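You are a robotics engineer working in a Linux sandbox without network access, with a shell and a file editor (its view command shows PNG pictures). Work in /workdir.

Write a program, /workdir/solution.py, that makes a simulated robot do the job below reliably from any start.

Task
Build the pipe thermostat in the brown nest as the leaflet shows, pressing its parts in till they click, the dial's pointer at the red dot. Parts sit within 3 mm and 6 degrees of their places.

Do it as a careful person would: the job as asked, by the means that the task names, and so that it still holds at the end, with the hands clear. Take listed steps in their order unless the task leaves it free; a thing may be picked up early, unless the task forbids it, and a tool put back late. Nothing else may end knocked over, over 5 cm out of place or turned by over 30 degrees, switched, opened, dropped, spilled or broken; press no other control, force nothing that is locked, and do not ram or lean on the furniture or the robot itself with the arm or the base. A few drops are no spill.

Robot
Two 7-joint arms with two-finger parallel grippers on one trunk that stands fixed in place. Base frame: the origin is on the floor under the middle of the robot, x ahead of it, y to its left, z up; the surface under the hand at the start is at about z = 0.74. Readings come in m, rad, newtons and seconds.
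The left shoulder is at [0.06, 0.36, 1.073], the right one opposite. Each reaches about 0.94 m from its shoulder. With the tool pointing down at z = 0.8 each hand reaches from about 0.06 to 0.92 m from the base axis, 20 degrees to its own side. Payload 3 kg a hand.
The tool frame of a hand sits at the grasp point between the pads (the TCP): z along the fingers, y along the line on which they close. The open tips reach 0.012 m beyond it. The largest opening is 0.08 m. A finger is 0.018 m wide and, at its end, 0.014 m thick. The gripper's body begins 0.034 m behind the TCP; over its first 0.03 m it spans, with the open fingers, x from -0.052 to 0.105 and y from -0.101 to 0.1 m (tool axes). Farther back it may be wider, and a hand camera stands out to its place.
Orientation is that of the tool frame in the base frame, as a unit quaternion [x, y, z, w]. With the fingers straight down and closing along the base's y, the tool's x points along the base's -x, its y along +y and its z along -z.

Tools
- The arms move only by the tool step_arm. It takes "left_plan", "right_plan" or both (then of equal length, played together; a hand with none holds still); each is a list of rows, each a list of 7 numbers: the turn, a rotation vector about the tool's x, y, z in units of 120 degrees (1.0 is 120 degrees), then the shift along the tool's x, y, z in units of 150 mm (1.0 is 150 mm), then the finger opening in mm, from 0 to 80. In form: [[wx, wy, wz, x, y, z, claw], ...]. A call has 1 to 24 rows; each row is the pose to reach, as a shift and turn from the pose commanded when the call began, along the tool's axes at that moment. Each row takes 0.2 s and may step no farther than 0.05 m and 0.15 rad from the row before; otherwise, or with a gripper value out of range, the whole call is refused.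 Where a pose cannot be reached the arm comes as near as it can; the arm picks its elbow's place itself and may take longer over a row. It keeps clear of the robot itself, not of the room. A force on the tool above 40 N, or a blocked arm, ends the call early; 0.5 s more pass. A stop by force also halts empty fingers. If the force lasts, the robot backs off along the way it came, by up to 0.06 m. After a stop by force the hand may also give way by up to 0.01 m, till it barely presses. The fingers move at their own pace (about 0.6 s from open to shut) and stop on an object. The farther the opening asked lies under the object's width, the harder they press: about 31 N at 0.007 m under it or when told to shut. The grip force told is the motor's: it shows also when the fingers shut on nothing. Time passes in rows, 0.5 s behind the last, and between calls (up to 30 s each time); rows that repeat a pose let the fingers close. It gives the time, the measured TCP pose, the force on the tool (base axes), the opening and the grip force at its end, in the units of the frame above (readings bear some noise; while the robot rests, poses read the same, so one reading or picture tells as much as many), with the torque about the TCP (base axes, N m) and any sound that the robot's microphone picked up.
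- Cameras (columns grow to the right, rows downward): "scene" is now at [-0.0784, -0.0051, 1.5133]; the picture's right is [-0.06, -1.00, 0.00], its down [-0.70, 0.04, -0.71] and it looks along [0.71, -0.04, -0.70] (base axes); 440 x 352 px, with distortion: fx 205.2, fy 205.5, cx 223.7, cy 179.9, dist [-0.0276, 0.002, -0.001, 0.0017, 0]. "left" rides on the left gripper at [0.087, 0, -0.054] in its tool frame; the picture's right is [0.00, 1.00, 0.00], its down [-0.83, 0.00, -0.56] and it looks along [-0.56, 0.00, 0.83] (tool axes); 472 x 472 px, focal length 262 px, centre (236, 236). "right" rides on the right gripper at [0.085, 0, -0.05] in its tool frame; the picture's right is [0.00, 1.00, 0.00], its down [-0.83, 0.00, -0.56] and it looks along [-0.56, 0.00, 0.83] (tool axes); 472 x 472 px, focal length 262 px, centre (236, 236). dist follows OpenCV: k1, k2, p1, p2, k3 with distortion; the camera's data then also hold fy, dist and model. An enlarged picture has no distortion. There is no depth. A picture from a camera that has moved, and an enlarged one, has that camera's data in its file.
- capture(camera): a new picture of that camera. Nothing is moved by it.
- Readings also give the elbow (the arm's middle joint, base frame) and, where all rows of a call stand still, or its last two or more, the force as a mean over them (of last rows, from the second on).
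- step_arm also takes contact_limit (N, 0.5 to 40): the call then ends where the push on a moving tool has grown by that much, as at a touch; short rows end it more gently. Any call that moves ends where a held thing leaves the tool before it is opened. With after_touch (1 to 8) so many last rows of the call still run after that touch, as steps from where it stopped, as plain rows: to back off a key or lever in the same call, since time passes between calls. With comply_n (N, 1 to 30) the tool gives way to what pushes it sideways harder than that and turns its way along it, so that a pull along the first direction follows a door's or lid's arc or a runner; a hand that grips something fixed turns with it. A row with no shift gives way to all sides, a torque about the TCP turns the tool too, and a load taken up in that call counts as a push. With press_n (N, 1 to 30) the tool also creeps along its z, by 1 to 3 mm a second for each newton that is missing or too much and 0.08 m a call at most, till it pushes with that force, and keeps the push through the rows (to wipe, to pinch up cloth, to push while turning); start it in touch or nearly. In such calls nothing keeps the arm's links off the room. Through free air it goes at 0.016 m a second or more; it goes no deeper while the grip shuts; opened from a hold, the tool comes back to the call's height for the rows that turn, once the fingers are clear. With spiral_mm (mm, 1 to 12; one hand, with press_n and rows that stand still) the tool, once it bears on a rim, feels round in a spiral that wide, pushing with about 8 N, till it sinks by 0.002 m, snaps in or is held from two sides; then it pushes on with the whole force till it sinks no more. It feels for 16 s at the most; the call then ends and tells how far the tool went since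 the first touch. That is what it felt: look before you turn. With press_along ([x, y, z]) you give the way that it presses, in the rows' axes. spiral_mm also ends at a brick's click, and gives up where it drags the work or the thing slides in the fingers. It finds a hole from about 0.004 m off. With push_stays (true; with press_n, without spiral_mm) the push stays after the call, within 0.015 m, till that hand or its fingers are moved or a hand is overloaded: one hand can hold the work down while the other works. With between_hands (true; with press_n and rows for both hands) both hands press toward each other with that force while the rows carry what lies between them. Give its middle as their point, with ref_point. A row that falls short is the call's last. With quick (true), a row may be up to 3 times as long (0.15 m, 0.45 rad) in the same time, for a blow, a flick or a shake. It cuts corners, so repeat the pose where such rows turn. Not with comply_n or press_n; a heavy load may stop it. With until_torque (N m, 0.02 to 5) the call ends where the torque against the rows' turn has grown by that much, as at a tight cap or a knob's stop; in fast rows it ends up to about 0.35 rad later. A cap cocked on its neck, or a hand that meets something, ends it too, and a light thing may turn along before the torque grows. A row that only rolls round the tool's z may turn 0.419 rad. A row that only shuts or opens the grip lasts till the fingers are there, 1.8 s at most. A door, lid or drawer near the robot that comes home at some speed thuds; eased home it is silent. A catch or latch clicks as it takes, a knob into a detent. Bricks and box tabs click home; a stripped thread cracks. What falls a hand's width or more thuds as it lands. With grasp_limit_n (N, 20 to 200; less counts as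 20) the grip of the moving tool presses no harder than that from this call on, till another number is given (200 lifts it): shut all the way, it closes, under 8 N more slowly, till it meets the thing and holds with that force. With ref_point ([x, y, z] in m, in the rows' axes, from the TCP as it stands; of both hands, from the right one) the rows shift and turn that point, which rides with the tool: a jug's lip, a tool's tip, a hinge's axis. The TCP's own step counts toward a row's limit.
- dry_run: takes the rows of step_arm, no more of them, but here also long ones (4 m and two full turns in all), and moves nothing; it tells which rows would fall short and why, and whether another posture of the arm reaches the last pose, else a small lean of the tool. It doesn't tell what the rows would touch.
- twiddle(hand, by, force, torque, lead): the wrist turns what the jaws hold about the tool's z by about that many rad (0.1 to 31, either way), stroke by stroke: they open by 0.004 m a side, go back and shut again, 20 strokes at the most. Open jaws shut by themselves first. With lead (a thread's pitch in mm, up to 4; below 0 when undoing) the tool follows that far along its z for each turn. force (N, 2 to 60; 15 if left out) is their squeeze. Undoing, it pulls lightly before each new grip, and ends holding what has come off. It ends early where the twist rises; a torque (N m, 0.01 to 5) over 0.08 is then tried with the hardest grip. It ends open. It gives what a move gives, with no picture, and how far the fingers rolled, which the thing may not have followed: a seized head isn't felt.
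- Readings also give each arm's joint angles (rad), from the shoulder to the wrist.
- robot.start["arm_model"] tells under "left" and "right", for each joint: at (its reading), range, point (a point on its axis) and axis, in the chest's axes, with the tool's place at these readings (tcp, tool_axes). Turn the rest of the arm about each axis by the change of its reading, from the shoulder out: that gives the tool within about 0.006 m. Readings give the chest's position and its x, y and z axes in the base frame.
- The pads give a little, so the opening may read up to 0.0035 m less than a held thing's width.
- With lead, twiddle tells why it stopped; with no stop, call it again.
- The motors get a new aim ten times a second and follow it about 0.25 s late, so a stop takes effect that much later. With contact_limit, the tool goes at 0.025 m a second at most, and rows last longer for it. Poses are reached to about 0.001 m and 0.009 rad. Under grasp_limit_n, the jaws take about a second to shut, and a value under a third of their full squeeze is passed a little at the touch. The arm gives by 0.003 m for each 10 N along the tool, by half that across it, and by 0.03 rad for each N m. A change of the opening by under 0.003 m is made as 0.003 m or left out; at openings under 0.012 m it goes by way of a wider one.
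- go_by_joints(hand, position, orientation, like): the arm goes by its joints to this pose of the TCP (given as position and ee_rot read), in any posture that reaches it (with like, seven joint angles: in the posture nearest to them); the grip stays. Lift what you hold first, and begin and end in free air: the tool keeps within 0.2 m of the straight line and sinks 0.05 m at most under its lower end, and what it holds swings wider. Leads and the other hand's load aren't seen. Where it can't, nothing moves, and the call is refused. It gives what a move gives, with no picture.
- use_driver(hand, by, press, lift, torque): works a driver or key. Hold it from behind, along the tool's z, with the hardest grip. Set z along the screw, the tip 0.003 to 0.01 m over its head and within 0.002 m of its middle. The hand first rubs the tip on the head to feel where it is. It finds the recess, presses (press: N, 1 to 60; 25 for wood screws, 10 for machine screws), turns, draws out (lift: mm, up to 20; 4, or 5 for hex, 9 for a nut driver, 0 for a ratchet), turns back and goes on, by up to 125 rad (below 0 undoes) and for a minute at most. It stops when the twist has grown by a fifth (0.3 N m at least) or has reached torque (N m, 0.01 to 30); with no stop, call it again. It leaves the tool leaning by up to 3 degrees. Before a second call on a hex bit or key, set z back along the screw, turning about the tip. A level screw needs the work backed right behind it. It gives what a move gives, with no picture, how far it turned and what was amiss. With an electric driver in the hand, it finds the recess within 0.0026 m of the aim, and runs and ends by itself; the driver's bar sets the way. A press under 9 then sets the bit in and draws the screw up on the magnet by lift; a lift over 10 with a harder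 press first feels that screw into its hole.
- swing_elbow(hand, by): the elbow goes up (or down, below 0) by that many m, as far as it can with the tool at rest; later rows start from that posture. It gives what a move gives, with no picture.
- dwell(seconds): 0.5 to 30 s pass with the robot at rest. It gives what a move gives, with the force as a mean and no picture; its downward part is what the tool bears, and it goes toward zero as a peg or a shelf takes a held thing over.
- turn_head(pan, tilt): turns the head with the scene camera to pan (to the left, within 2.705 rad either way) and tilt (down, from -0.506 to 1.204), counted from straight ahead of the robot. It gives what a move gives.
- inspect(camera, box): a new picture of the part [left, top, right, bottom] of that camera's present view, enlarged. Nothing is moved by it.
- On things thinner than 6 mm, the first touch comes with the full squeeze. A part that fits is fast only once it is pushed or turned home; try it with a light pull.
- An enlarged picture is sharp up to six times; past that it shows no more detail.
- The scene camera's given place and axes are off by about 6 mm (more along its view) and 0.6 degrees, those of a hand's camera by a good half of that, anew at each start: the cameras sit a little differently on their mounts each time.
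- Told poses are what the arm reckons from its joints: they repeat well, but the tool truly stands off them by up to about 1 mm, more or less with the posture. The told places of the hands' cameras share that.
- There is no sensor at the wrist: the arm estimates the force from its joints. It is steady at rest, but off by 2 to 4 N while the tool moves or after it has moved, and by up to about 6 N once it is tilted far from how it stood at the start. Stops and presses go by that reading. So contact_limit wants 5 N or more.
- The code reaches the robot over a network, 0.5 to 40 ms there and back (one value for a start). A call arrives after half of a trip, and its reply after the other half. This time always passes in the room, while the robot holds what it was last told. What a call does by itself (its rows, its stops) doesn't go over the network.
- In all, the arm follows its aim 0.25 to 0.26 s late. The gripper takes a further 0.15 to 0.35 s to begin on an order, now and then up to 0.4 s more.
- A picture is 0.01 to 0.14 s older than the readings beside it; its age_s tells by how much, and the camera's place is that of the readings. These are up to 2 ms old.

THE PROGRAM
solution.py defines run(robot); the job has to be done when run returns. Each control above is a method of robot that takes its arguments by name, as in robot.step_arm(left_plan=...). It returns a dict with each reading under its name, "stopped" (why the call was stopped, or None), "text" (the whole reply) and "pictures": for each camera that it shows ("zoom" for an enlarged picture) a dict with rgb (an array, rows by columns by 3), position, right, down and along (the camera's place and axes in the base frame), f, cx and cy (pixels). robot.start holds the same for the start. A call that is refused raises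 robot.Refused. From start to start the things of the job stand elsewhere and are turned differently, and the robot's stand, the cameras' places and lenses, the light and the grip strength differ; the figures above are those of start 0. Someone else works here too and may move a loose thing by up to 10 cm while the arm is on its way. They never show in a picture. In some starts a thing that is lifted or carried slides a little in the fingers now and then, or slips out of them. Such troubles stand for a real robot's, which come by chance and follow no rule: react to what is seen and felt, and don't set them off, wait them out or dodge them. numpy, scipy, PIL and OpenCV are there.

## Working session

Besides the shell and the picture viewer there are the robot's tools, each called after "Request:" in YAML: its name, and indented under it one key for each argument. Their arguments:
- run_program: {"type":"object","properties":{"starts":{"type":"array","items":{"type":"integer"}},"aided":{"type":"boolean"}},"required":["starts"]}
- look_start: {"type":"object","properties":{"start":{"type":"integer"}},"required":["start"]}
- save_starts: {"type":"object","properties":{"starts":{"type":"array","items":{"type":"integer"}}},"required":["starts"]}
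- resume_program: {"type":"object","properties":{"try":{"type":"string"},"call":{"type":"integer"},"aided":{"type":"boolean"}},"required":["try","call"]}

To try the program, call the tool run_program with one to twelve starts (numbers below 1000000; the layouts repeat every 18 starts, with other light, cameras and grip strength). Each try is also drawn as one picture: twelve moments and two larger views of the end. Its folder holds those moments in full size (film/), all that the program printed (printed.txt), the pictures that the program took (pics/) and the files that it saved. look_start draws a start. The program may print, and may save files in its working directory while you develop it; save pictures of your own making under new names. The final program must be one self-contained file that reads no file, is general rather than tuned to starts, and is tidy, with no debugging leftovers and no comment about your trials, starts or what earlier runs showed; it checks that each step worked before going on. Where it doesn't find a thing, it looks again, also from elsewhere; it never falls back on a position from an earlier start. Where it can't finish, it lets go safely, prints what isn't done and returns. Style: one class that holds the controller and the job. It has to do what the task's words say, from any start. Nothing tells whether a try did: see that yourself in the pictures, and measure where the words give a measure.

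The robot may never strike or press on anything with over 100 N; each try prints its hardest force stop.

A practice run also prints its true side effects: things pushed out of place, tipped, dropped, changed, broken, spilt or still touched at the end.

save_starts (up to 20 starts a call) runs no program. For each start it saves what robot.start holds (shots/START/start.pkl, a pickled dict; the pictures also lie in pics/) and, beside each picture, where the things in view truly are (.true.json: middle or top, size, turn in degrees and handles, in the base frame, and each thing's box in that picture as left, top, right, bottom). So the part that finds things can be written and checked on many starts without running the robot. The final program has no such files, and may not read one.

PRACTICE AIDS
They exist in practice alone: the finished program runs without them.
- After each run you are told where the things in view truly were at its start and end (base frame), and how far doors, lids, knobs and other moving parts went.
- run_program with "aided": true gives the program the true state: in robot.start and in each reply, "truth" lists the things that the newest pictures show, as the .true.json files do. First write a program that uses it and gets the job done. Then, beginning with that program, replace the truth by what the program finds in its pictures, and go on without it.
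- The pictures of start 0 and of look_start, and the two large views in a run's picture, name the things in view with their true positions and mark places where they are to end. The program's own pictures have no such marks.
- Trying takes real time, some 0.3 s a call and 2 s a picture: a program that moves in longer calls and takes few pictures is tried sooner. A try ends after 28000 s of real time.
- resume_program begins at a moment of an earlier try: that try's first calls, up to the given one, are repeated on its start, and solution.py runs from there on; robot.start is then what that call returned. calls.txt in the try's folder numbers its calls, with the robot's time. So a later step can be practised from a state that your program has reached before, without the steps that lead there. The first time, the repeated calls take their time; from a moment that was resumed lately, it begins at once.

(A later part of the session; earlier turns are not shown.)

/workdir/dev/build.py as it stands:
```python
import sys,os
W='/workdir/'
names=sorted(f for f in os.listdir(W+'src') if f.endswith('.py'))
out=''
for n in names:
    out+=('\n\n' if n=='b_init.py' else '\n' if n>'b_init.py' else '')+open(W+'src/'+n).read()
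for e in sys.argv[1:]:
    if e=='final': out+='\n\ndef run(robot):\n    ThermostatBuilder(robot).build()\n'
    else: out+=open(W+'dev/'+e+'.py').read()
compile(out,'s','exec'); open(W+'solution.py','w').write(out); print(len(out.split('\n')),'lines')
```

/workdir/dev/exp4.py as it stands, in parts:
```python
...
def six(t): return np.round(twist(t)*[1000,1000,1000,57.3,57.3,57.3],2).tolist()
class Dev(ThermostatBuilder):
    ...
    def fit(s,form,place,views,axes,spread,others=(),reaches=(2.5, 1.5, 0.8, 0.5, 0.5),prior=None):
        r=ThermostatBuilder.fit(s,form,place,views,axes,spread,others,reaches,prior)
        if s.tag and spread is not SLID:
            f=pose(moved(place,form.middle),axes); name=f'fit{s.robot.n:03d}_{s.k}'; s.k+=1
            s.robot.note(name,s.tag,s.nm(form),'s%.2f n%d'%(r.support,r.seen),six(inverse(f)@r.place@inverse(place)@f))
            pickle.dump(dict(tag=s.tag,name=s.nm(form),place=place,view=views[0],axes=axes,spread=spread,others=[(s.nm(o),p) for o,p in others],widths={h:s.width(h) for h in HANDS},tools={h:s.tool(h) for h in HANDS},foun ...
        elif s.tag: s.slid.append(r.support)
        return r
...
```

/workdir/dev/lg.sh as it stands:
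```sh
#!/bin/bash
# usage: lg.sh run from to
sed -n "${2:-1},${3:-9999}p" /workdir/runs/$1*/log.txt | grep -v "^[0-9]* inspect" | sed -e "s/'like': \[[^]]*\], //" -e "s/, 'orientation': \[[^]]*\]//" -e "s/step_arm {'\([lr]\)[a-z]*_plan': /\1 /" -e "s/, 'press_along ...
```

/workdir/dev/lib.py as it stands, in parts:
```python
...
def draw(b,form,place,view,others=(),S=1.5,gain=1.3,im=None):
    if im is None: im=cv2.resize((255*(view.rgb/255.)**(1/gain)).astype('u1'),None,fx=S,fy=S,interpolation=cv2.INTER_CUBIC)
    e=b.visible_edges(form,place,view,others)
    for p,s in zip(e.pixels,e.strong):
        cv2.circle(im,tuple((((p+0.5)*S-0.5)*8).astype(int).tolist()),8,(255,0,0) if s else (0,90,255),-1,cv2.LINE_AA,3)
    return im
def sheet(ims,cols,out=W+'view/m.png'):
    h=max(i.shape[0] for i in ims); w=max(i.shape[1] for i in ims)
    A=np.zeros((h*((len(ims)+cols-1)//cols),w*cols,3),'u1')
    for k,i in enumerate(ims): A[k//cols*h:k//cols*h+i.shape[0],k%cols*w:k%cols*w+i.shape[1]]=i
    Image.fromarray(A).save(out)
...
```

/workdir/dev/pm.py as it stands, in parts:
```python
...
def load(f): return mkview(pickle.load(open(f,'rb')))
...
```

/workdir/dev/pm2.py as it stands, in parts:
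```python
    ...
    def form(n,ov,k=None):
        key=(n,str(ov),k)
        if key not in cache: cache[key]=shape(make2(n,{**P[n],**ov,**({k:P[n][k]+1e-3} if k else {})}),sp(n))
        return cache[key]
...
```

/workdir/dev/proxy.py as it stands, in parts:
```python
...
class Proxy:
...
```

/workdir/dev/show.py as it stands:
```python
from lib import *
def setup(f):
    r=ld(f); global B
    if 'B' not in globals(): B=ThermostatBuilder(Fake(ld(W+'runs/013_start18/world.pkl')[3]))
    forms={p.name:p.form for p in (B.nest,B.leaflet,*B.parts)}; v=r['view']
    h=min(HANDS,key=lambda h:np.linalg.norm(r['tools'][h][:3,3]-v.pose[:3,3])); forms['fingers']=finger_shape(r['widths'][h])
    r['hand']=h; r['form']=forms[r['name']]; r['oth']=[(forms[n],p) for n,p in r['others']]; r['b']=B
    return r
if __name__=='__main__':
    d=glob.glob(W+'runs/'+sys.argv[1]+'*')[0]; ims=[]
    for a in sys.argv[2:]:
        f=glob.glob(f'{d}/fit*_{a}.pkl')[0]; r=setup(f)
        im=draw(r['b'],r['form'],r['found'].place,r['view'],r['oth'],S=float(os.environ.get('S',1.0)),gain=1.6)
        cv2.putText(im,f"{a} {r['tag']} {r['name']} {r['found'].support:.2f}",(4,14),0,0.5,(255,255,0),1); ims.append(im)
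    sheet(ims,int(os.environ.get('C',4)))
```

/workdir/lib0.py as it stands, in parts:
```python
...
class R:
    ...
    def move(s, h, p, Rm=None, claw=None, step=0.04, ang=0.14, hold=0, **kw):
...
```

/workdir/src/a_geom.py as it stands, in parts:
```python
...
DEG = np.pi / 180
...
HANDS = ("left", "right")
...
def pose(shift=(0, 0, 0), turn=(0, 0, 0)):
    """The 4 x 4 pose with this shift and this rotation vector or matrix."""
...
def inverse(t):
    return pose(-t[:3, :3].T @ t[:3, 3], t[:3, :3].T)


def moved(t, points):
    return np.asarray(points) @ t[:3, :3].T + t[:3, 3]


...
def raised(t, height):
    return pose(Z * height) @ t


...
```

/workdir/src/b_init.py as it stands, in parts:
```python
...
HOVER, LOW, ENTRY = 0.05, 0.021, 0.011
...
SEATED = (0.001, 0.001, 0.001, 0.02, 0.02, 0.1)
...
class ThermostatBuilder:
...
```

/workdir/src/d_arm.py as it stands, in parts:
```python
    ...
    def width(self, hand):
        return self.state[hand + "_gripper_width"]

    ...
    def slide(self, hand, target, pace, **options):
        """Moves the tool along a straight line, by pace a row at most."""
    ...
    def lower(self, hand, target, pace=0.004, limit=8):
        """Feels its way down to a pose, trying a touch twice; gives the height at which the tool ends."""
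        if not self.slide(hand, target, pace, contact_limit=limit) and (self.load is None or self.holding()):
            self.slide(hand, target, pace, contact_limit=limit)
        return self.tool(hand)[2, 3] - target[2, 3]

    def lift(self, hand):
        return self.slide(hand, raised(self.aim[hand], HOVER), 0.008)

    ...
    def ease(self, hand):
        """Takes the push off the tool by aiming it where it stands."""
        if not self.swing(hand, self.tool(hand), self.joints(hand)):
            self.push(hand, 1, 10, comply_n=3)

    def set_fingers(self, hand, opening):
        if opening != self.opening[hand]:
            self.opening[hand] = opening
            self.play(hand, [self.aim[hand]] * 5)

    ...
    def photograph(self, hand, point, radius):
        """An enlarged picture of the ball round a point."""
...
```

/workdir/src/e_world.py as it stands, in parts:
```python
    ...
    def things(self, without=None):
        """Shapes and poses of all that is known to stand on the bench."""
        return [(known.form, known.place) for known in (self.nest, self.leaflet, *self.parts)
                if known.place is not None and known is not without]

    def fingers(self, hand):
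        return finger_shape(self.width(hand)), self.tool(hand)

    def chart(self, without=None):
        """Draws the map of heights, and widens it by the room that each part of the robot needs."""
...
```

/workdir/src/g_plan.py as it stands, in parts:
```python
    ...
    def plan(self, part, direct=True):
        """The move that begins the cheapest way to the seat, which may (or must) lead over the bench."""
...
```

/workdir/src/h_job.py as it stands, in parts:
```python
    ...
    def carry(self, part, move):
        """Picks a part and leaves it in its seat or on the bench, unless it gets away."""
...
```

View /workdir/runs/022_start41/film.png

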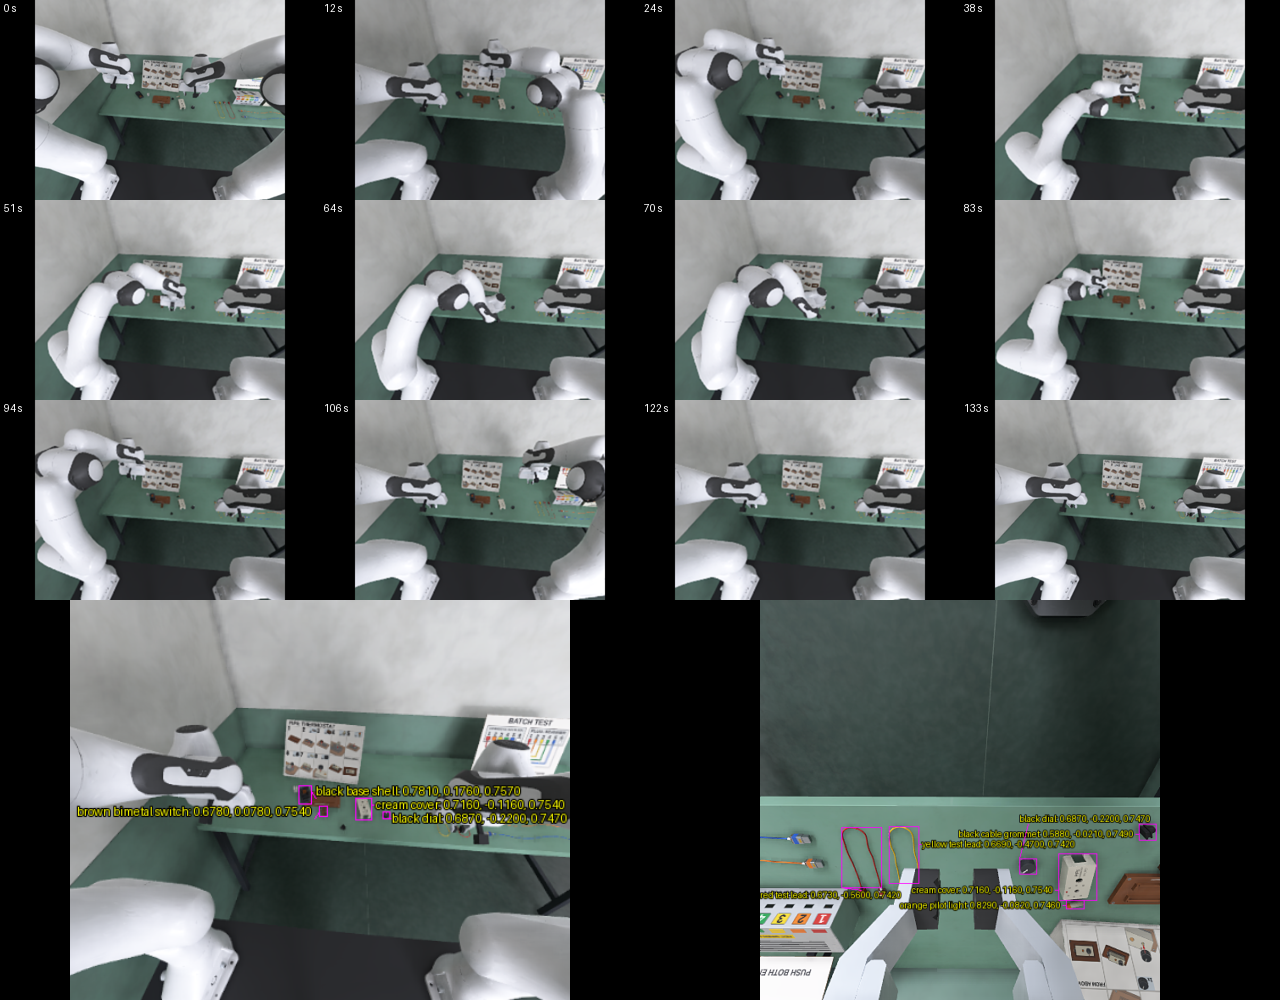

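```bash
cd /workdir; W=230 dev/lg.sh 022_start42 445 490; echo; W=230 dev/lg.sh 022_start43 425 500
```

```text
## fit291_87 refit_work base shell s0.85 n29 [0.05, -0.73, -0.01, 0, 0, 0.05]
## fit292_88 seated cover s0.97 n259 [0.11, -0.19, 1.0, -0.12, 0.08, -0.09]
## plan dial left w31 tilt -10 yaw -38 seat {}
293 l 5 [0, 0, 0, 0, 0, 0, 37.4]} -> t471.1 [770.3, 83.5, 832.0] F[-2.5, 2.1, -2.5] w37.6 g0 
294 l go [0.713, -0.143, 0.807]} -> t474.4 [712.9, -143.4, 806.3] F[-2.9, 1.0, 1.2] w37.6 g0 
## fit295_89 look_again dial s0.88 n224 [-0.2, 0.3, 0.26, 0.03, 0.03, 0.02]
296 l 3 [0, 0, 0, 2.9, 0.1, 14.5, 37.4]} -> t475.5 [712.8, -143.3, 791.9] F[-3.5, 1.9, -0.4] w37.6 g0 
297 l 9 [0, 0, 0, 6.0, 0, 34.5, 37.4], contact_limit: 8} -> t477.9 [713.1, -143.0, 756.8] F[-3.8, 1.4, -1.0] w37.6 g0 
298 l 5 [0, 0, 0, 0, 0, 0, 0.0]} -> t479.8 [712.9, -142.9, 756.5] F[-3.2, 1.7, -1.1] w31.0 g28 
299 l 7 [0, 0, 0, -8.6, 0, -49.2, 0.0]} -> t481.7 [712.9, -143.2, 807.2] F[-2.2, 0.7, -0.7] w31.0 g29 
## fit300_90 refit_load dial s0.96 n167 [-1.58, 0.03, -0.4, 0, 0.08, 0.0]
## dest seat
301 l go [0.767, 0.11, 0.853]} -> t483.8 [766.9, 110.1, 853.2] F[-1.8, 1.9, -3.1] w31.0 g28 
## fit302_91 refit_load dial s0.86 n167 [-0.08, 0.01, 0.06, -0.06, -0.12, -0.0]
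## fit303_92 refit_work nest s0.94 n174 [-0.27, -0.05, 1.07, -0.09, -0.04, 0.04]
## fit303_93 refit_work cover s0.99 n294 [0.28, -0.51, 0.06, 0, 0, -0.07]
304 l 10 [0.2, 0.1, 0.1, 5.0, 0.3, 27.4, 0.0], contact_limit: 8} -> t486.6 [766.8, 109.6, 825.2] F[-0.8, 3.3, 0.3] w31.0 g28 
## fit305_94 refit_load dial s0.94 n167 [0.02, -0.01, -0.01, 0.03, 0.11, -0.01]
## fit306_95 refit_work nest s0.98 n154 [0.53, 0.47, -1.18, 0.13, -0.25, -0.04]
## fit306_96 refit_work cover s0.60 n260 [0.75, -0.6, 0.03, 0, 0, -0.11]
307 l 4 [-0.1, -0.4, 0.1, 1.2, 0.3, 11.1, 0.0], contact_limit: 8} -> t488.1 [767.5, 110.4, 814.0] F[-2.5, 1.5, -0.9] w31.0 g28 
308 l 9 [0, 0, 0, 2.3, 0, 12.8, 0.0], contact_limit: 6} -> t490.6 [767.9, 110.1, 805.0] F[-3.5, 3.7, -0.4] w31.0 g28 stopped in row 9 (left hand): the force on the tool changed by as much as was asked; the commanded pose now lies 
309 l 12 [0, 0, 0, 0, 0, 0, 0.0], press_n: 28, comply_n: 3} -> t493.6 [768.0, 110.2, 802.0] F[-6.0, 5.2, 27.8] w31.0 g28 heard: snap
## pressed dial True click part in frame [0.15, 0.62, -1.18, 0.95, -0.21, -0.02]
310 l go [0.768, 0.11, 0.802]} -> t494.3 [767.6, 110.4, 802.1] F[-3.7, 3.8, 0.2] w31.0 g29 
311 l 5 [0, 0, 0, 0, 0, 0, 37.4]} -> t495.4 [768.0, 112.3, 802.9] F[-3.2, 2.1, -2.2] w37.0 g0 heard: pop | stopped in row 1 (left hand): the force on the tool passed its limit at 40 N (the readings are from after the stop); the co
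312 l 7 [0, 0, 0, -9.9, -0.4, -49.0, 37.4]} -> t497.3 [767.5, 111.7, 853.4] F[0.2, 1.9, -0.9] w37.0 g0 heard: snap
## fit313_97 refit_work nest s0.88 n172 [-0.69, -0.49, 0.85, -0.07, 0.19, 0.03]
## fit313_98 refit_work cover s0.99 n239 [0.4, -0.53, 0.09, -0.01, 0, -0.08]
## fit314_99 seated dial s0.95 n224 [0.13, 0.02, -0.19, 0.08, 0.56, -0.22]
315 l go [0.4, 0.36, 1.0]} -> t500.5 [399.9, 360.4, 1000.4] F[-1.4, 1.2, -1.5] w37.0 g0 

## plan dial right w31 tilt -10 yaw 139 seat {}
267 r 5 [0, 0, 0, 0, 0, 0, 37.4]} -> t408.7 [770.7, -14.9, 832.9] F[-0.4, 1.8, -0.2] w37.5 g0 
268 r go [0.692, -0.171, 0.805]} -> t411.0 [691.6, -171.4, 805.2] F[1.3, 1.7, -0.7] w37.5 g0 
## fit269_91 look_again dial s0.89 n201 [-0.76, 0.87, -0.16, 0, -0.04, 0.7]
270 r 4 [-0.1, 0, -0.7, 1.5, -0.2, 15.1, 37.4]} -> t412.4 [690.8, -170.4, 789.8] F[0.3, 1.7, 1.6] w37.5 g0 
271 r 9 [0, 0, 0, 6.0, 0, 34.5, 37.4], contact_limit: 8} -> t414.7 [690.9, -170.5, 754.6] F[-1.3, 1.4, 1.5] w37.5 g0 
272 r 5 [0, 0, 0, 0, 0, 0, 0.0]} -> t416.4 [691.2, -170, 755.9] F[0, 0.5, 1.8] w30.7 g38 
273 r 7 [0, 0, 0, -8.6, 0, -49.3, 0.0]} -> t418.3 [691.1, -170.4, 804.8] F[0.1, 2.1, -0.2] w30.7 g38 
## fit274_92 refit_load dial s0.95 n165 [-0.09, 0.02, 0.47, 0.07, 0.33, -0.16]
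## dest seat
275 r go [0.77, 0.01, 0.854]} -> t421.0 [769.9, 9.6, 853.3] F[-1.2, 0.4, 0.1] w30.4 g38 
## fit276_93 refit_load dial s0.86 n166 [-0.54, 0.03, 1.19, -0.07, 0.97, 0.18]
## fit277_94 refit_work nest s0.95 n183 [-0.08, -0.25, 0.41, -0.04, 0.08, -0.01]
## fit277_95 refit_work cover s0.97 n167 [0.46, 0.25, 0.06, 0.01, -0.01, 0.0]
278 r 10 [0, -0.9, -0.1, 5.9, -0.2, 26.9, 0.0], contact_limit: 8} -> t423.7 [769.7, 9.7, 826.3] F[-1.5, 1.1, 0.7] w30.4 g38 
## fit279_96 refit_load dial s0.89 n165 [-0.17, 0, 0.12, 0, -0.15, 0.16]
## fit280_97 refit_work nest s0.95 n104 [-0.12, -0.21, -0.12, -0.15, 0.04, -0.09]
## fit280_98 refit_work cover s0.96 n136 [0.44, 0.25, 0.08, 0.01, 0, -0.0]
281 r 4 [0, 0.3, -0.1, 2.2, 0.1, 9.8, 0.0], contact_limit: 8} -> t425.2 [770.1, 8.8, 815.6] F[0.2, 1.0, 0.1] w30.4 g38 
282 r 9 [0, 0, 0, 2.5, 0, 12.8, 0.0], contact_limit: 6} -> t427.6 [770.5, 9.3, 805.6] F[-0.6, -0.4, 1.1] w30.4 g38 stopped in row 9 (right hand): the force on the tool changed by as much as was asked; the commanded pose now lies o
283 r 12 [0, 0, 0, 0, 0, 0, 0.0], press_n: 28, comply_n: 3} -> t430.5 [770.1, 9.7, 803.3] F[-0.6, 1.6, 27.2] w30.4 g38 heard: snap
## pressed dial True click part in frame [-0.83, 0.3, -1.66, 0.95, 0.72, 0.09]
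284 r go [0.77, 0.01, 0.803]} -> t431.3 [769.9, 9.6, 803.4] F[0.3, 0.8, 1.6] w30.4 g38 
285 r 5 [0, 0, 0, 0, 0, 0, 37.4]} -> t433.0 [769.9, 9.6, 803.4] F[0.2, 0.4, 0.8] w37.4 g0 
286 r 7 [0, 0, 0, -10.5, -0.8, -48.9, 37.4]} -> t434.9 [770, 9.7, 853.1] F[-0.8, 0.3, -0.2] w37.4 g0 
## fit287_99 refit_work nest s0.96 n180 [0.1, 0.19, 0.24, 0.09, 0.02, 0.01]
## fit287_100 refit_work cover s0.96 n127 [0.37, 0.08, 0.05, 0.01, 0, -0.06]
## fit288_101 seated dial s0.96 n179 [0.01, 0.24, -0.68, -0.18, 0.06, -6.44]
## plan dial left w31 tilt -0 yaw -52 seat {}
289 r go [0.4, -0.36, 1.0]} -> t439.2 [399.7, -360.2, 999.8] F[-0.5, 1.3, 0.9] w37.4 g0 
290 l 5 [0, 0, 0, 0, 0, 0, 37.4]} -> t440.7 [399.7, 360.2, 999.9] F[0.2, 0.2, -0.5] w36.0 g0 
291 l go [0.771, 0.012, 0.853]} -> t444.5 [770.9, 11.1, 853.3] F[-0.2, -0.2, 0.2] w36.0 g0 
## fit292_102 look_again dial s0.91 n205 [-0.71, -1.34, -0.47, 0.02, 0.02, -0.87]
293 l 4 [0, 0, 0.9, -0.6, -1.4, 15.5, 37.4]} -> t445.9 [770.3, 10.4, 837.4] F[-0.2, -0.9, -0.3] w36.0 g0 
294 l 9 [0, 0, 0, 0, 0.1, 35.0, 37.4], contact_limit: 8} -> t448.2 [770, 10.6, 802.0] F[0.2, 0.8, -0.2] w36.0 g0 
295 l 5 [0, 0, 0, 0, 0, 0, 0.0]} -> t450.1 [770.2, 10.6, 803.1] F[0.7, 0.5, -0.2] w30.4 g38 
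296 l 7 [0, 0, 0, -0.1, -0.1, -50, 0.0]} -> t452.0 [769.8, 10.5, 851.8] F[0.7, -0.2, -3.3] w30.4 g38 
## fit297_103 refit_load dial s0.78 n161 [-0.2, 0.07, 0.47, -0.12, 0.62, 0.36]
## slid? True best 0.78 [-0.28, 0.05, 0.47, -0.12, 0.62, 0.36]
## dest seat
298 l go [0.771, 0.012, 0.854]} -> t454.0 [770.5, 11.5, 853.9] F[0.6, 0.6, -2.2] w30.4 g39 
## fit299_104 refit_load dial s0.78 n161 [-0.13, 0, 0.12, 0.01, -0.2, 0.2]
## fit300_105 refit_work nest s0.90 n52 [-0.85, -0.67, -0.27, -0.05, 0.17, 0.12]
## fit300_106 refit_work cover s0.05 n230 [-0.05, -0.12, 0, 0, 0, 0.02]
301 l 10 [0.2, 0.3, -0.4, 0.7, -1.4, 29.2, 0.0], contact_limit: 8} -> t456.7 [769.5, 11.2, 824.4] F[-0.8, 0.2, -0.6] w30.4 g38 
## fit302_107 refit_load dial s0.80 n161 [-0.01, 0.01, 0.01, 0.01, -0.04, 0.1]
## fit303_108 refit_work nest s0.57 n125 [0.26, -0.22, -0.12, -0.04, 0.13, 0.0]
## fit303_109 refit_work cover s0.07 n170 [0.6, 0.04, 0.02, 0, 0, -0.08]
304 l 4 [0.1, 0.1, 0, -0.7, 0.8, 10.1, 0.0], contact_limit: 8} -> t458.2 [770.5, 10.9, 814.7] F[0.5, 0.4, -2.8] w30.4 g38 
305 l 9 [0, 0, 0, 0.1, 0.1, 13.0, 0.0], contact_limit: 6} -> t460.3 [770.9, 10.7, 808.8] F[0.3, 0.9, 0.1] w30.4 g38 stopped in row 8 (left hand): the force on the tool changed by as much as was asked; the commanded pose now lies o
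306 l 8 [0, 0, 0, 0, 0, 0, 0.0], press_n: 7, comply_n: 2} -> t462.4 [771.2, 10.5, 808.8] F[-1.3, 1.7, 5.2] w30.4 g38 
307 l 4 [0, 0, 0, 0, 0, 0, 0.0], press_n: 10, spiral_mm: 3} -> t470.4 [768.6, 12.2, 803.5] F[1.4, -1.4, -1.1] w30.7 g38 the left tool went since the first touch: [-0.0025, 0.0016, -0.0055] | stopped in row 4 (left hand): it sank a
308 l 12 [0, 0, 0, 0, 0, 0, 0.0], press_n: 28, comply_n: 3} -> t473.3 [769.5, 11.3, 802.4] F[-1.4, 0, 25.8] w30.6 g38 
309 l 8 [0, 0, 0, 0, 0, 0, 0.0], press_n: 30, comply_n: 3} -> t475.4 [769.5, 11.3, 802.4] F[-0.2, 0.1, 27.9] w30.6 g38 
310 l 4 [0, 0, 0, 0.1, 0, 3.0, 0.0]} -> t476.7 [769.5, 11.2, 802.3] F[-3.5, 1.8, 33.1] w30.6 g38 
## pressed dial True NOCLICK part in frame [-0.2, -0.46, -1.62, 1.25, -0.59, -0.57]
311 l go [0.77, 0.011, 0.802]} -> t477.5 [769.4, 11.4, 802.5] F[-0.5, 0, 0.6] w30.6 g38 
312 l 5 [0, 0, 0, 0, 0, 0, 37.4]} -> t479.4 [769.4, 11.4, 802.5] F[0.4, -0.3, 0.1] w37.6 g0 
313 l 7 [0, 0, 0, -1.4, 0.1, -50, 37.4]} -> t481.3 [769.4, 11.7, 851.9] F[0.9, -0.2, -1.3] w37.6 g0 
## fit314_110 refit_work nest s0.68 n103 [-0.17, -0.24, 0.07, 0, 0.01, -0.09]
## fit314_111 refit_work cover s0.99 n216 [-0.41, 0.25, 0.01, -0.01, 0, -0.07]
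```

```bash
cd /workdir/dev; grep -h "^## fit" ../runs/022_start41/log.txt | head -3; grep -h "^## fit" ../runs/022_start43/log.txt | sed -n 9,11p;  grep -n "^## fit.*switch" ../runs/022_start45/log.txt; grep -h "seated dial" ../runs/022_start43/log.txt
cat > show2.py <<'EOF'
from show import *
ims=[]
for a in sys.argv[1:]:
    run,i=a.split(':'); raw=i.endswith('r'); i=i.rstrip('r'); r=setup(glob.glob(W+f'runs/{run[:3]}_start{run[4:]}/fit*_{i}.pkl')[0]); S=float(os.environ.get('S',1.0))
    im=cv2.resize((255*(r['view'].rgb/255.)**(1/1.6)).astype('u1'),None,fx=S,fy=S) if raw else draw(r['b'],r['form'],r['found'].place,r['view'],r['oth'],S=S,gain=1.6)
    cv2.putText(im,f"{a} {r['tag']} {r['name']} {r['found'].support:.2f}",(4,14),0,0.5,(255,255,0),1); ims.append(im)
sheet(ims,int(os.environ.get('C',4)))
EOF
```

```text
## fit027_0 look_again grommet s0.97 n150 [-1.57, 0.52, -0.11, 0.01, 0.0, 0.05]
## fit032_1 refit_load grommet s0.99 n63 [0.12, 0.01, -0.34, 0.03, 0.57, -0.06]
## fit034_2 refit_load grommet s0.22 n69 [-0.99, 0.08, -0.37, -0.01, -5.25, 0.05]
## fit052_8 look_again switch s0.76 n416 [-2.96, -0.64, 0.21, 0.03, -0.01, 0.01]
## fit057_9 refit_load switch s0.11 n377 [-0.9, 0.49, 1.59, 0.03, 6.18, -0.19]
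## fit058_10 refit_load switch s0.12 n372 [-1.28, 0.5, 2.21, 0.15, 7.65, -0.17]
110:## fit070_11 look_again switch s0.87 n315 [-1.46, -0.85, -0.55, -0.04, -0.02, 0.13]
116:## fit075_12 refit_load switch s0.87 n267 [-0.49, 0.14, -0.45, 0.02, 0.37, -0.23]
120:## fit077_13 refit_load switch s0.89 n265 [-0.07, 0.04, 0.49, 0.79, -0.24, -0.23]
131:## fit086_14 look_again switch s0.95 n286 [0.07, 0.39, -0.67, -0.02, -0.02, 0.26]
137:## fit091_15 refit_load switch s0.46 n267 [-1.38, -0.11, 0.74, -0.0, 6.07, -0.32]
145:## fit096_16 refit_load switch s0.88 n261 [0.05, 0.0, -0.23, -0.03, -0.51, 0.0]
156:## fit105_17 look_again switch s0.75 n444 [0.67, -0.44, -0.25, 0.05, -0.03, -0.12]
175:## fit119_18 look_again switch s0.75 n444 [-0.36, -0.63, -0.15, 0.01, -0.03, 0.15]
182:## fit124_19 refit_load switch s0.69 n392 [0.19, -0.05, -0.25, 0.06, 0.61, -0.13]
187:## fit126_20 refit_load switch s0.87 n375 [0.24, 0.0, -0.07, 0.0, -0.03, -0.29]
193:## fit129_23 refit_load switch s0.78 n370 [0.23, -0.0, -0.17, 0.04, 0.08, 0.19]
199:## fit132_26 refit_load switch s0.86 n393 [-0.38, -0.01, 0.24, -0.05, -0.1, 0.04]
203:## fit134_27 refit_load switch s0.86 n378 [0.05, 0.01, -0.04, -0.0, -0.09, -0.24]
209:## fit137_30 refit_load switch s0.78 n370 [0.31, -0.01, -0.2, 0.05, 0.24, 0.18]
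221:## fit145_33 refit_load switch s0.37 n430 [0.65, -0.04, 1.18, -0.17, -5.12, 0.74]
226:## fit147_34 refit_load switch s0.87 n370 [0.23, -0.02, -0.1, -0.01, 0.28, -0.09]
232:## fit150_37 refit_load switch s0.77 n372 [0.14, -0.02, -0.1, 0.09, 0.1, 0.23]
247:## fit159_42 seated switch s0.89 n389 [-0.37, 0.11, 0.08, -0.01, -0.28, -0.18]
## fit288_101 seated dial s0.96 n179 [0.01, 0.24, -0.68, -0.18, 0.06, -6.44]
## fit315_112 seated dial s0.94 n182 [0.01, 0.0, -0.79, 0.23, 0.13, -2.56]
## fit339_123 seated dial s0.95 n224 [0.03, 0.17, -0.21, -0.23, 0.01, -1.89]
## fit363_134 seated dial s0.90 n226 [-0.05, 0.01, -0.33, 0.39, 0.15, -0.57]
## fit386_145 seated dial s0.93 n220 [0.0, 0.03, -0.6, 0.3, 0.26, 0.7]
## fit411_156 seated dial s0.91 n201 [0.11, 0.07, -0.63, -0.18, -0.13, 1.52]
## fit436_167 seated dial s0.93 n207 [-0.03, 0.03, -0.71, 0.2, 0.16, 1.99]
```

```bash
cd /workdir/dev; python show2.py 022_41:0 022_41:1 022_41:2 022_43:101 022_43:8 022_43:9 022_45:14 022_45:15 022_45:17 022_45:26 022_45:30 022_45:33; W=200 ./lg.sh 022_start41 38 56;  W=220 ./lg.sh 022_start45 183 232
```

```text
## survey True []
## plan grommet left w19 tilt -20 yaw -72 bench {direct: False}
25 l 5 [0, 0, 0, 0, 0, 0, 25.2]} -> t32.4 [690.6, 300, 1029.7] F[-1.9, 2.4, 1.6] w25.1 g0 
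26 l go [0.791, -0.025, 0.807]} -> t34.7 [790.4, -24.3, 806.7] F[0.1, 3.0, -0.7] w25.1 g0 
## fit027_0 look_again grommet s0.97 n150 [-1.57, 0.52, -0.11, 0.01, 0, 0.05]
28 l 4 [0, 0, 0, 6.1, -1.3, 13.9, 25.2]} -> t36.1 [789.5, -24.6, 791.5] F[-0.4, 1.0, -1.5] w25.1 g0 
29 l 9 [0, 0, 0, 12.0, 0, 32.9, 25.2], contact_limit: 8} -> t38.4 [789.4, -24.0, 757.1] F[-1.5, 2.3, -1.3] w25.1 g0 
30 l 5 [0, 0, 0, 0, 0, 0, 0.0]} -> t40.3 [789.3, -24.0, 756.8] F[-1.0, 1.9, -0.5] w18.4 g40 
31 l 7 [0, 0, 0, -17.1, 0, -47.0, 0.0]} -> t42.2 [789.0, -24.1, 807.2] F[-1.8, -0.4, 0.3] w18.4 g40 
## fit032_1 refit_load grommet s0.99 n63 [0.12, 0.01, -0.34, 0.03, 0.57, -0.06]
## dest [ 0.587 -0.017  0.74 ]
33 l go [0.59, -0.021, 0.807]} -> t45.4 [589.7, -21.2, 807.1] F[-0.9, 3.5, 1.2] w18.4 g40 
## fit034_2 refit_load grommet s0.22 n69 [-0.99, 0.08, -0.37, -0.01, -5.25, 0.05]
## slid? False best 0.43 [0, 0, 0, 0, 0, 0.0]
## fit035_3 refit_load grommet s0.21 n69 [-0.99, 0.05, -0.38, 0.03, -5.31, 0.02]
## slid? True best 0.70 [0.15, -0.05, -0.25, 0.06, 0.61, -0.13]
## dest seat
125 l go [0.77, 0.211, 0.829]} -> t216.9 [769.8, 211.2, 828.6] F[1.2, -1.6, -3.2] w39.2 g28 
## fit126_20 refit_load switch s0.87 n375 [0.24, 0, -0.07, 0, -0.03, -0.29]
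## fit127_21 refit_work nest s0.99 n231 [-0.27, 0.34, -0.9, 0.07, 0.19, 0.07]
## fit127_22 refit_work base shell s0.92 n189 [0.37, 0.4, 0.02, 0.01, 0, -0.1]
128 l 10 [-0.1, 0.2, 0.3, -0.1, 0.7, 29.9, 0.0], contact_limit: 8} -> t219.8 [770.5, 211.6, 799.3] F[1.6, -1.0, -0.4] w39.2 g28 
## fit129_23 refit_load switch s0.78 n370 [0.23, 0, -0.17, 0.04, 0.08, 0.19]
## fit130_24 refit_work nest s0.79 n201 [0.11, -0.3, 0.66, 0.02, 0.06, -0.11]
## fit130_25 refit_work base shell s0.93 n144 [0.29, 0.46, -0.02, 0.01, 0, -0.01]
131 l 7 [0, 0, 0, -0.4, 0.1, -50, 0.0]} -> t222.1 [770.6, 211.6, 849.1] F[2.3, -0.5, -4.0] w39.2 g29 
## fit132_26 refit_load switch s0.86 n393 [-0.38, -0.01, 0.24, -0.05, -0.1, 0.04]
## dest seat
133 l go [0.77, 0.211, 0.829]} -> t223.2 [770.9, 211.3, 829.6] F[1.4, -0.7, 0.0] w39.2 g28 
## fit134_27 refit_load switch s0.86 n378 [0.05, 0.01, -0.04, 0, -0.09, -0.24]
## fit135_28 refit_work nest s1.00 n228 [0.32, -0.22, 0.54, 0, -0.06, 0.03]
## fit135_29 refit_work base shell s0.91 n188 [0.31, 0.41, 0.01, 0.01, 0, -0.09]
136 l 10 [0, 0, 0.3, -0.1, -0.3, 28.5, 0.0], contact_limit: 8} -> t226.1 [770.8, 211.2, 800.6] F[0.9, -1.6, 0.8] w39.2 g28 
## fit137_30 refit_load switch s0.78 n370 [0.31, -0.01, -0.2, 0.05, 0.24, 0.18]
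## fit138_31 refit_work nest s0.84 n204 [-0.22, 0.28, -0.51, 0.01, 0.05, 0.0]
## fit138_32 refit_work base shell s0.90 n148 [0.24, 0.45, -0.01, 0.01, 0, -0.02]
139 l 4 [-0.1, -0.2, -0.3, 0.1, 0.3, 10.7, 0.0], contact_limit: 8} -> t227.8 [770.5, 211.1, 789.4] F[1.4, -0.2, 0.6] w39.2 g28 
140 l 9 [0, 0, 0, 0.2, 0, 13.0, 0.0], contact_limit: 6} -> t230.1 [770.9, 211.1, 783.6] F[1.4, -0.4, 0.2] w38.9 g27 stopped in row 9 (left hand): the force on the tool changed by as much as was asked; the commanded pose 
141 l 8 [0, 0, 0, 0, 0, 0, 0.0], press_n: 7, comply_n: 2} -> t232.2 [770.9, 211.0, 783.2] F[2.4, 0, 6.0] w38.9 g27 
142 l 4 [0, 0, 0, 0, 0, 0, 0.0], press_n: 10, spiral_mm: 3} -> t237.3 [769.3, 210.8, 784.1] F[1.4, 2.1, -1.0] w38.9 g28 the left tool went since the first touch: [-0.0016, -0.0001, 0.0009] | stopped in row 4 (left hand):
143 l go [0.769, 0.211, 0.784]} -> t238.0 [769.3, 210.8, 784.1] F[1.3, 2.2, -1.6] w38.9 g27 
## pressed switch False NOCLICK part in frame [0.99, -0.78, 5.6, 1.68, -0.24, -0.22]
144 l 7 [0, 0, 0, -1.8, 0, -50, 0.0]} -> t239.9 [769.3, 211.1, 834.9] F[1.0, -1.0, -1.5] w38.9 g27 
## fit145_33 refit_load switch s0.37 n430 [0.65, -0.04, 1.18, -0.17, -5.12, 0.74]
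## slid? True best 0.86 [-0.25, 0, 3.66, -0.17, -1.04, -0.01]
## dest seat
146 l go [0.77, 0.211, 0.832]} -> t242.6 [770.1, 210.8, 831.7] F[0.6, -0.9, -0.6] w38.9 g27 
## fit147_34 refit_load switch s0.87 n370 [0.23, -0.02, -0.1, -0.01, 0.28, -0.09]
## fit148_35 refit_work nest s0.92 n227 [-0.35, -0.18, -0.01, 0.03, -0.04, -0.0]
## fit148_36 refit_work base shell s0.89 n187 [-0.41, -0.24, -0.02, 0.01, 0, -0.14]
149 l 10 [0, -0.3, 0.2, 0.6, -0.8, 29.1, 0.0], contact_limit: 8} -> t245.5 [769.6, 209.9, 803.2] F[1.3, -1.1, -0.3] w38.9 g27 
## fit150_37 refit_load switch s0.77 n372 [0.14, -0.02, -0.1, 0.09, 0.1, 0.23]
```

View /workdir/view/m.png

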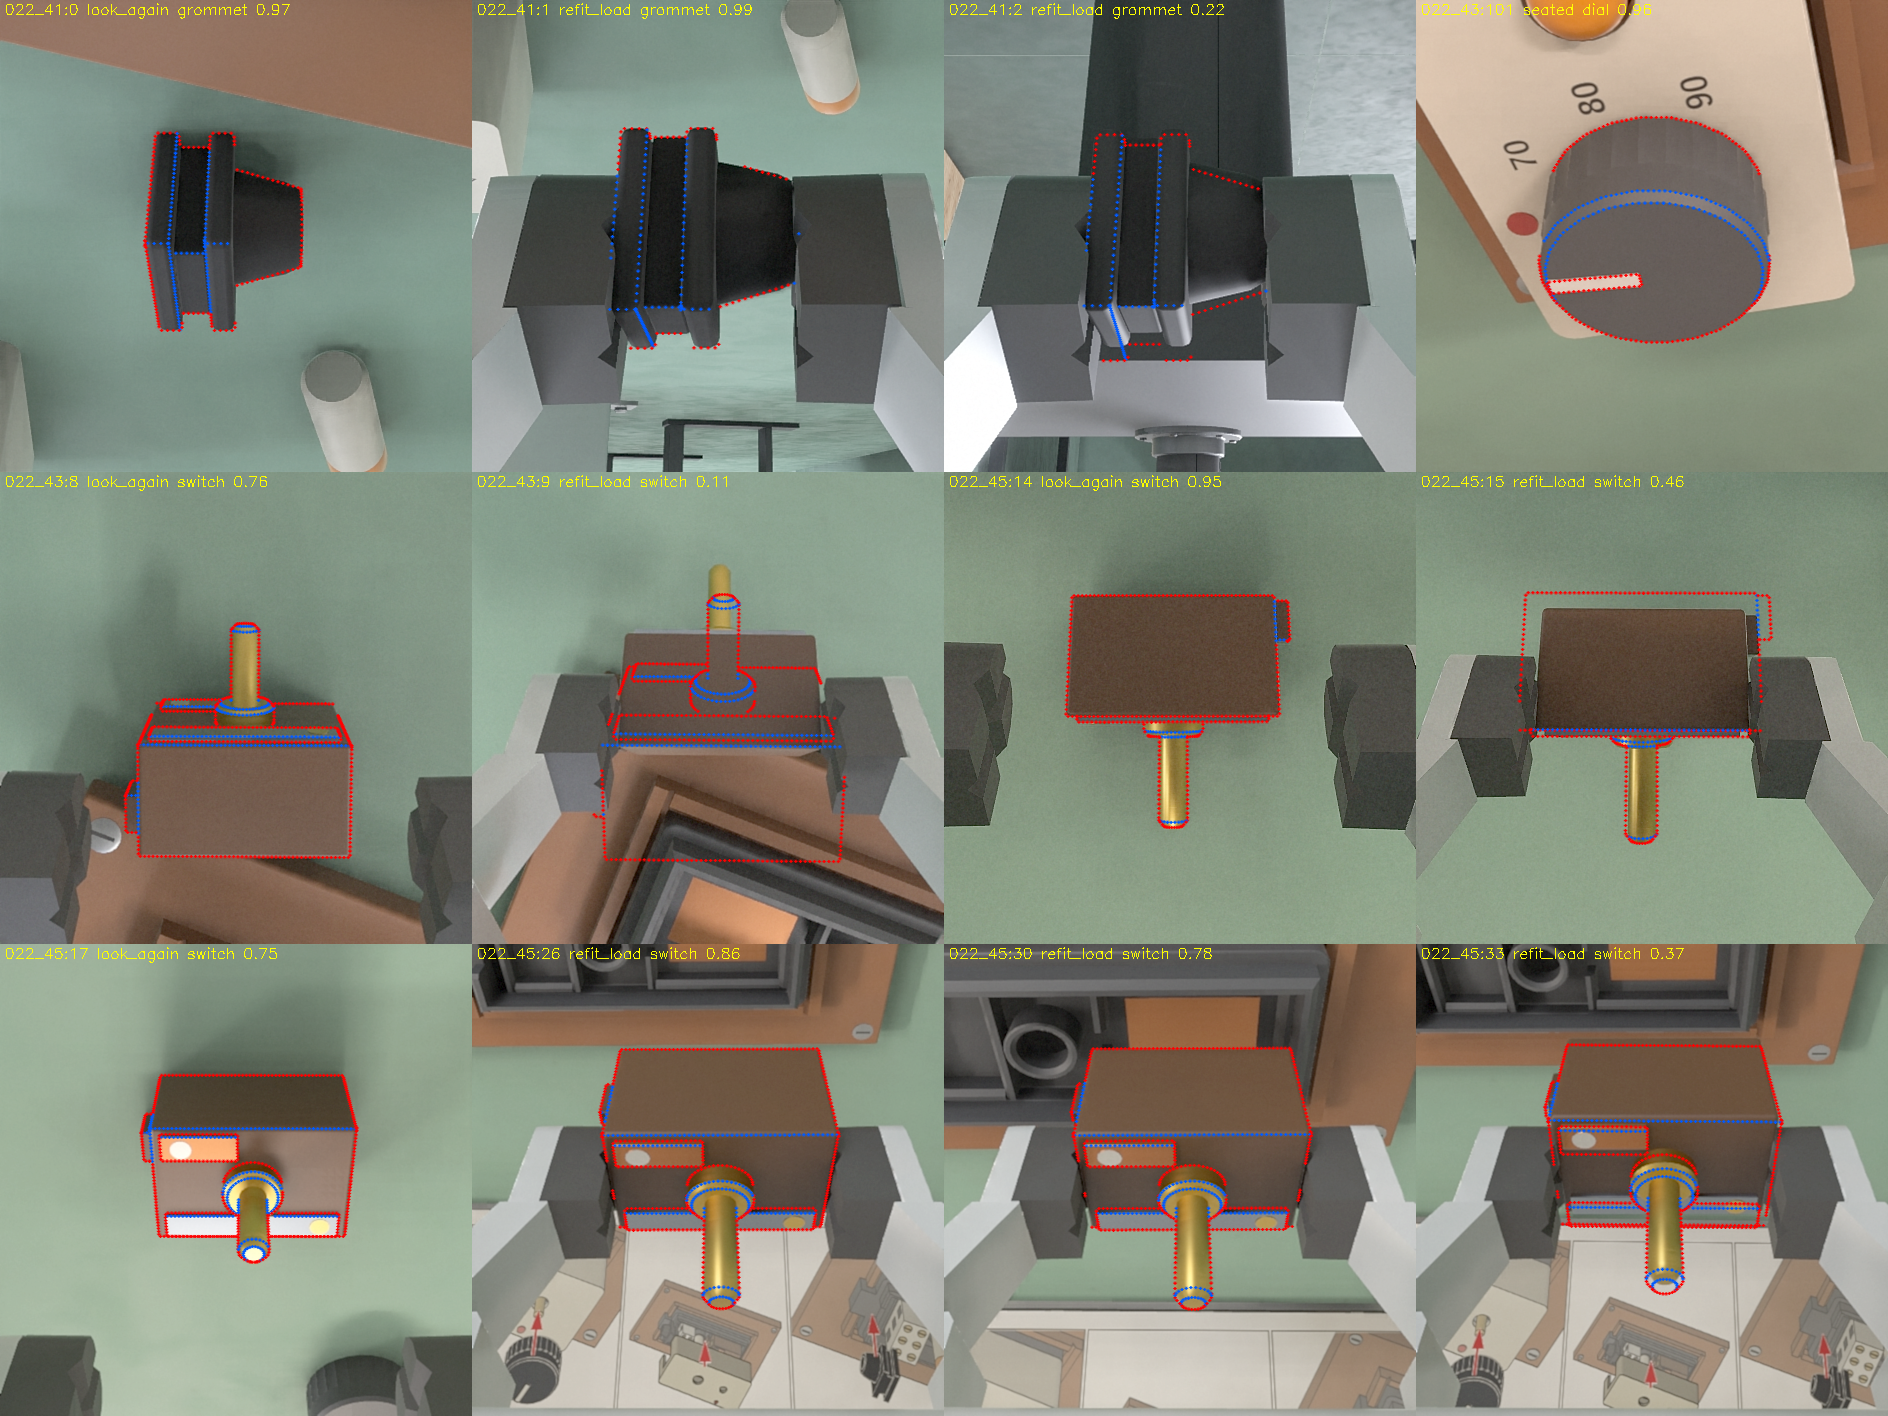

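```bash
cd /workdir; sed -n '262,268p' runs/022_start43/calls.txt | cut -c1-150; ls runs/022_start43/world*; for s in 40 41 44 45 47; do grep -B4 "left the tool" runs/022_start$s/log.txt | grep -v "inspect\|## fit" | sed -e "s/'like': \[[^]]*\], //" -e "s/, 'orientation': \[[^]]*\]//" | cut -c1-150; done
```

```text
262 402.1 s go_by_joints
263 404.0 s step_arm
264 405.9 s step_arm
265 405.9 s inspect
266 406.1 s inspect
267 408.7 s step_arm
268 411.0 s go_by_joints
runs/022_start43/world026.pkl
runs/022_start43/world049.pkl
runs/022_start43/world086.pkl
runs/022_start43/world103.pkl
runs/022_start43/world138.pkl
runs/022_start43/world155.pkl
runs/022_start43/world178.pkl
runs/022_start43/world196.pkl
runs/022_start43/world219.pkl
runs/022_start43/world242.pkl
runs/022_start43/world266.pkl
runs/022_start43/world288.pkl
runs/022_start43/world315.pkl
runs/022_start43/world339.pkl
runs/022_start43/world363.pkl
runs/022_start43/world386.pkl
runs/022_start43/world411.pkl
runs/022_start43/world436.pkl
133 step_arm {'right_plan': '7 rows last [0.0, 0.0, 0.0, -0.0, 0.0, -50.0, 0.0]'} -> t211.6 [598.7, 63.0, 818.3] F[-0.1, -0.1, -0.4] w16.8 g43 
## dest seat
135 go_by_joints {'hand': 'right', 'position': [0.77, -0.048, 0.832]} -> t213.9 [688.1, 20.1, 823.7] F[-0.7, -1.5, -1.7] w0.0 g32 stopped (right hand)
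--
## dest [0.598 0.063 0.74 ]
172 go_by_joints {'hand': 'right', 'position': [0.807, -0.23, 0.836]} -> t273.1 [806.7, -230.6, 834.7] F[-0.3, -1.3, -1.2] w10.9 g43 
173 go_by_joints {'hand': 'right', 'position': [0.593, 0.071, 0.848]} -> t274.8 [790.5, -185.3, 829.5] F[-0.1, -1.4, 0.0] w0.0 g33 stopped (right hand
## dest seat
59 go_by_joints {'hand': 'left', 'position': [0.804, 0.201, 0.818]} -> t88.5 [803.5, 201.0, 818.2] F[-1.3, 1.5, -1.6] w44.0 g40 
60 go_by_joints {'hand': 'left', 'position': [0.77, 0.084, 0.824]} -> t90.6 [793.0, 153.4, 821.3] F[-1.2, 0.3, 1.5] w17.3 g0 stopped (left hand): the 
290 step_arm {'right_plan': '7 rows last [0.0, 0.0, 0.0, -8.6, -0.0, -49.2, 0.0]'} -> t459.3 [783.5, -343.2, 805.6] F[-3.7, 1.4, -0.8] w30.4 g45 
## dest seat
292 go_by_joints {'hand': 'right', 'position': [0.769, 0.01, 0.853]} -> t462.3 [793.8, -109.6, 835.5] F[-1.1, 2.3, 0.9] w0.0 g31 stopped (right hand):
## rec switch [ 0.623 -0.084  0.761] 0.015 0.75
106 step_arm {'left_plan': '4 rows last [-0.0, 0.1, 0.1, -0.5, 0.7, 15.3, 46.0]'} -> t177.9 [625.5, -84.6, 801.4] F[2.1, 1.0, -0.2] w45.5 g0 
107 step_arm {'left_plan': '9 rows last [0.0, 0.0, -0.0, -0.0, -0.0, 35.0, 46.0]', 'contact_limit': 8} -> t180.2 [625.6, -84.5, 766.9] F[3.1, -0.9, 0.
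108 step_arm {'left_plan': '5 rows last [0.0, 0.0, 0.0, 0.0, 0.0, 0.0, 0.0]'} -> t182.2 [625.5, -84.4, 766.4] F[2.9, -1.1, 0.1] w39.2 g28 
109 step_arm {'left_plan': '7 rows last [0.0, 0.0, 0.0, 0.0, 0.0, -50.0, 0.0]'} -> t183.7 [625.5, -84.3, 794.3] F[1.8, -0.9, -0.5] w0.0 g20 stopped in
--
## slid? True best 0.65 [0.11, -0.07, -0.28, -0.04, 0.13, 0.01]
## dest seat
231 go_by_joints {'hand': 'left', 'position': [0.69, 0.081, 0.823]} -> t376.6 [655.0, 52.9, 820.9] F[1.4, -1.4, 0.4] w0.0 g22 stopped (left hand): the
--
## dest [0.591 0.012 0.74 ]
263 go_by_joints {'hand': 'left', 'position': [0.594, 0.004, 0.835]} -> t444.9 [594.3, 4.6, 834.9] F[1.3, -0.2, -1.2] w11.0 g28 
264 go_by_joints {'hand': 'left', 'position': [0.57, 0.017, 0.82]} -> t446.5 [588.2, 10.0, 829.4] F[0.4, 1.6, -2.0] w0.0 g21 stopped (left hand): the 
116 go_by_joints {'hand': 'right', 'position': [0.591, -0.063, 0.807]} -> t183.7 [590.8, -63.2, 807.0] F[-0.2, 1.0, -1.8] w29.1 g32 
117 go_by_joints {'hand': 'right', 'position': [0.597, -0.012, 0.81]} -> t186.4 [596.8, -12.4, 810.5] F[1.3, 0.8, -2.8] w29.1 g32 
119 step_arm {'right_plan': '11 rows last [0.0, 0.0, 0.0, -34.8, 0.0, 24.4, 0.0]', 'contact_limit': 8} -> t188.2 [597.3, -12.1, 787.6] F[1.4, 1.8, -0.
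--
## dest seat
167 go_by_joints {'hand': 'right', 'position': [0.693, -0.013, 0.826]} -> t278.5 [693.2, -12.9, 825.9] F[1.0, 0.2, -0.9] w16.8 g32 
168 go_by_joints {'hand': 'right', 'position': [0.769, -0.048, 0.834]} -> t281.2 [761.4, -41.8, 832.7] F[2.0, -0.5, -1.7] w0.0 g25 stopped (right hand
--
361 step_arm {'right_plan': '7 rows last [0.0, 0.0, 0.0, -8.6, -0.0, -49.2, 0.0]'} -> t583.3 [668.3, -213.7, 806.5] F[-0.1, 1.5, -1.4] w30.5 g32 
## dest seat
363 go_by_joints {'hand': 'right', 'position': [0.769, 0.01, 0.854]} -> t585.8 [730.7, -130.4, 823.4] F[1.1, -0.3, -1.4] w0.0 g25 stopped (right hand)
```

```bash
cd /workdir/dev; cat > resume.py <<'EOF'
class Resumed:
    def __init__(s,robot,w):
        s._r=robot; s.Refused=robot.Refused; s.start={**w['start'],**{k:v for k,v in robot.start.items() if k!='pictures'},'pictures':w['start']['pictures'],'arm_model':w['start']['arm_model']}
    def __getattr__(s,n): return getattr(s._r,n)
def restored(robot,path,cls):
    w=pickle.load(open('/workdir/runs/'+path,'rb'))
    robot=Proxy(Resumed(robot,w)); robot.note=lambda *a: print('##',*a,file=robot.f,flush=True); s=cls(robot)
    for p,pl in zip((s.nest,s.leaflet,*s.parts),w['places']): p.place=pl; p.support=0.9
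    for p,h in zip(s.parts,w['home']): p.home=h
    s.ground=cv2.imdecode(w['ground'],0); s.front=w['front']; s.lens=w['lens']; s.frame=w['frame']; s.chart()
    s.opening={h:s.width(h) for h in HANDS}
    return s
EOF
cat > exp5.py <<'EOF'
class E(Dev):
    def yaw(s,hand,tag):
        d=s.parts[-1]; seat=s.seat(d); view=s.photograph(hand,moved(seat,d.form.middle),0.035)
        f=max((ThermostatBuilder.fit(s,d.form,seat@pose(turn=Z*a*DEG),[view],np.eye(3),SEATED,[s.fingers(hand),*s.things(without=d)]) for a in (-8,0,8)),key=lambda f:f.support)
        print(tag,'%.2f'%f.support,six(inverse(seat)@f.place),'F',s.state[hand+'_ft_force'],'T',s.state[hand+'_torque'],'w%.1f'%(s.width(hand)*1000))
        return f.place
    def let_go(s):
        load,s.load=s.load,None; h=load.hand
        s.yaw(h,'pressed'); s.ease(h); s.yaw(h,'eased'); s.set_fingers(h,load.move.opening); s.yaw(h,'opened'); s.lift(h); s.last=s.yaw(h,'lifted'); s.h=h; s.g=inverse(s.seat(load.part))@raised(s.aim[h],-HOVER)
def run(robot):
    s=restored(robot,'022_start43/world266.pkl',E); d=s.parts[-1]
    m=s.plan(d); s.carry(d,m); h=s.h
    for turn in (6,-6,3,0,0):
        seat=s.seat(d); t=seat@s.g
        s.lower(h,t); s.yaw(h,'down'); s.set_fingers(h,0); s.yaw(h,'gripped')
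        s.slide(h,seat@pose(turn=Z*turn*DEG)@inverse(seat)@s.aim[h],0.002); s.yaw(h,'turned %d'%turn)
        s.ease(h); s.set_fingers(h,m.opening); s.yaw(h,'opened'); s.lift(h); s.yaw(h,'lifted')
EOF
cd ..; python dev/build.py proxy exp4 resume exp5
```

```text
1455 lines
```

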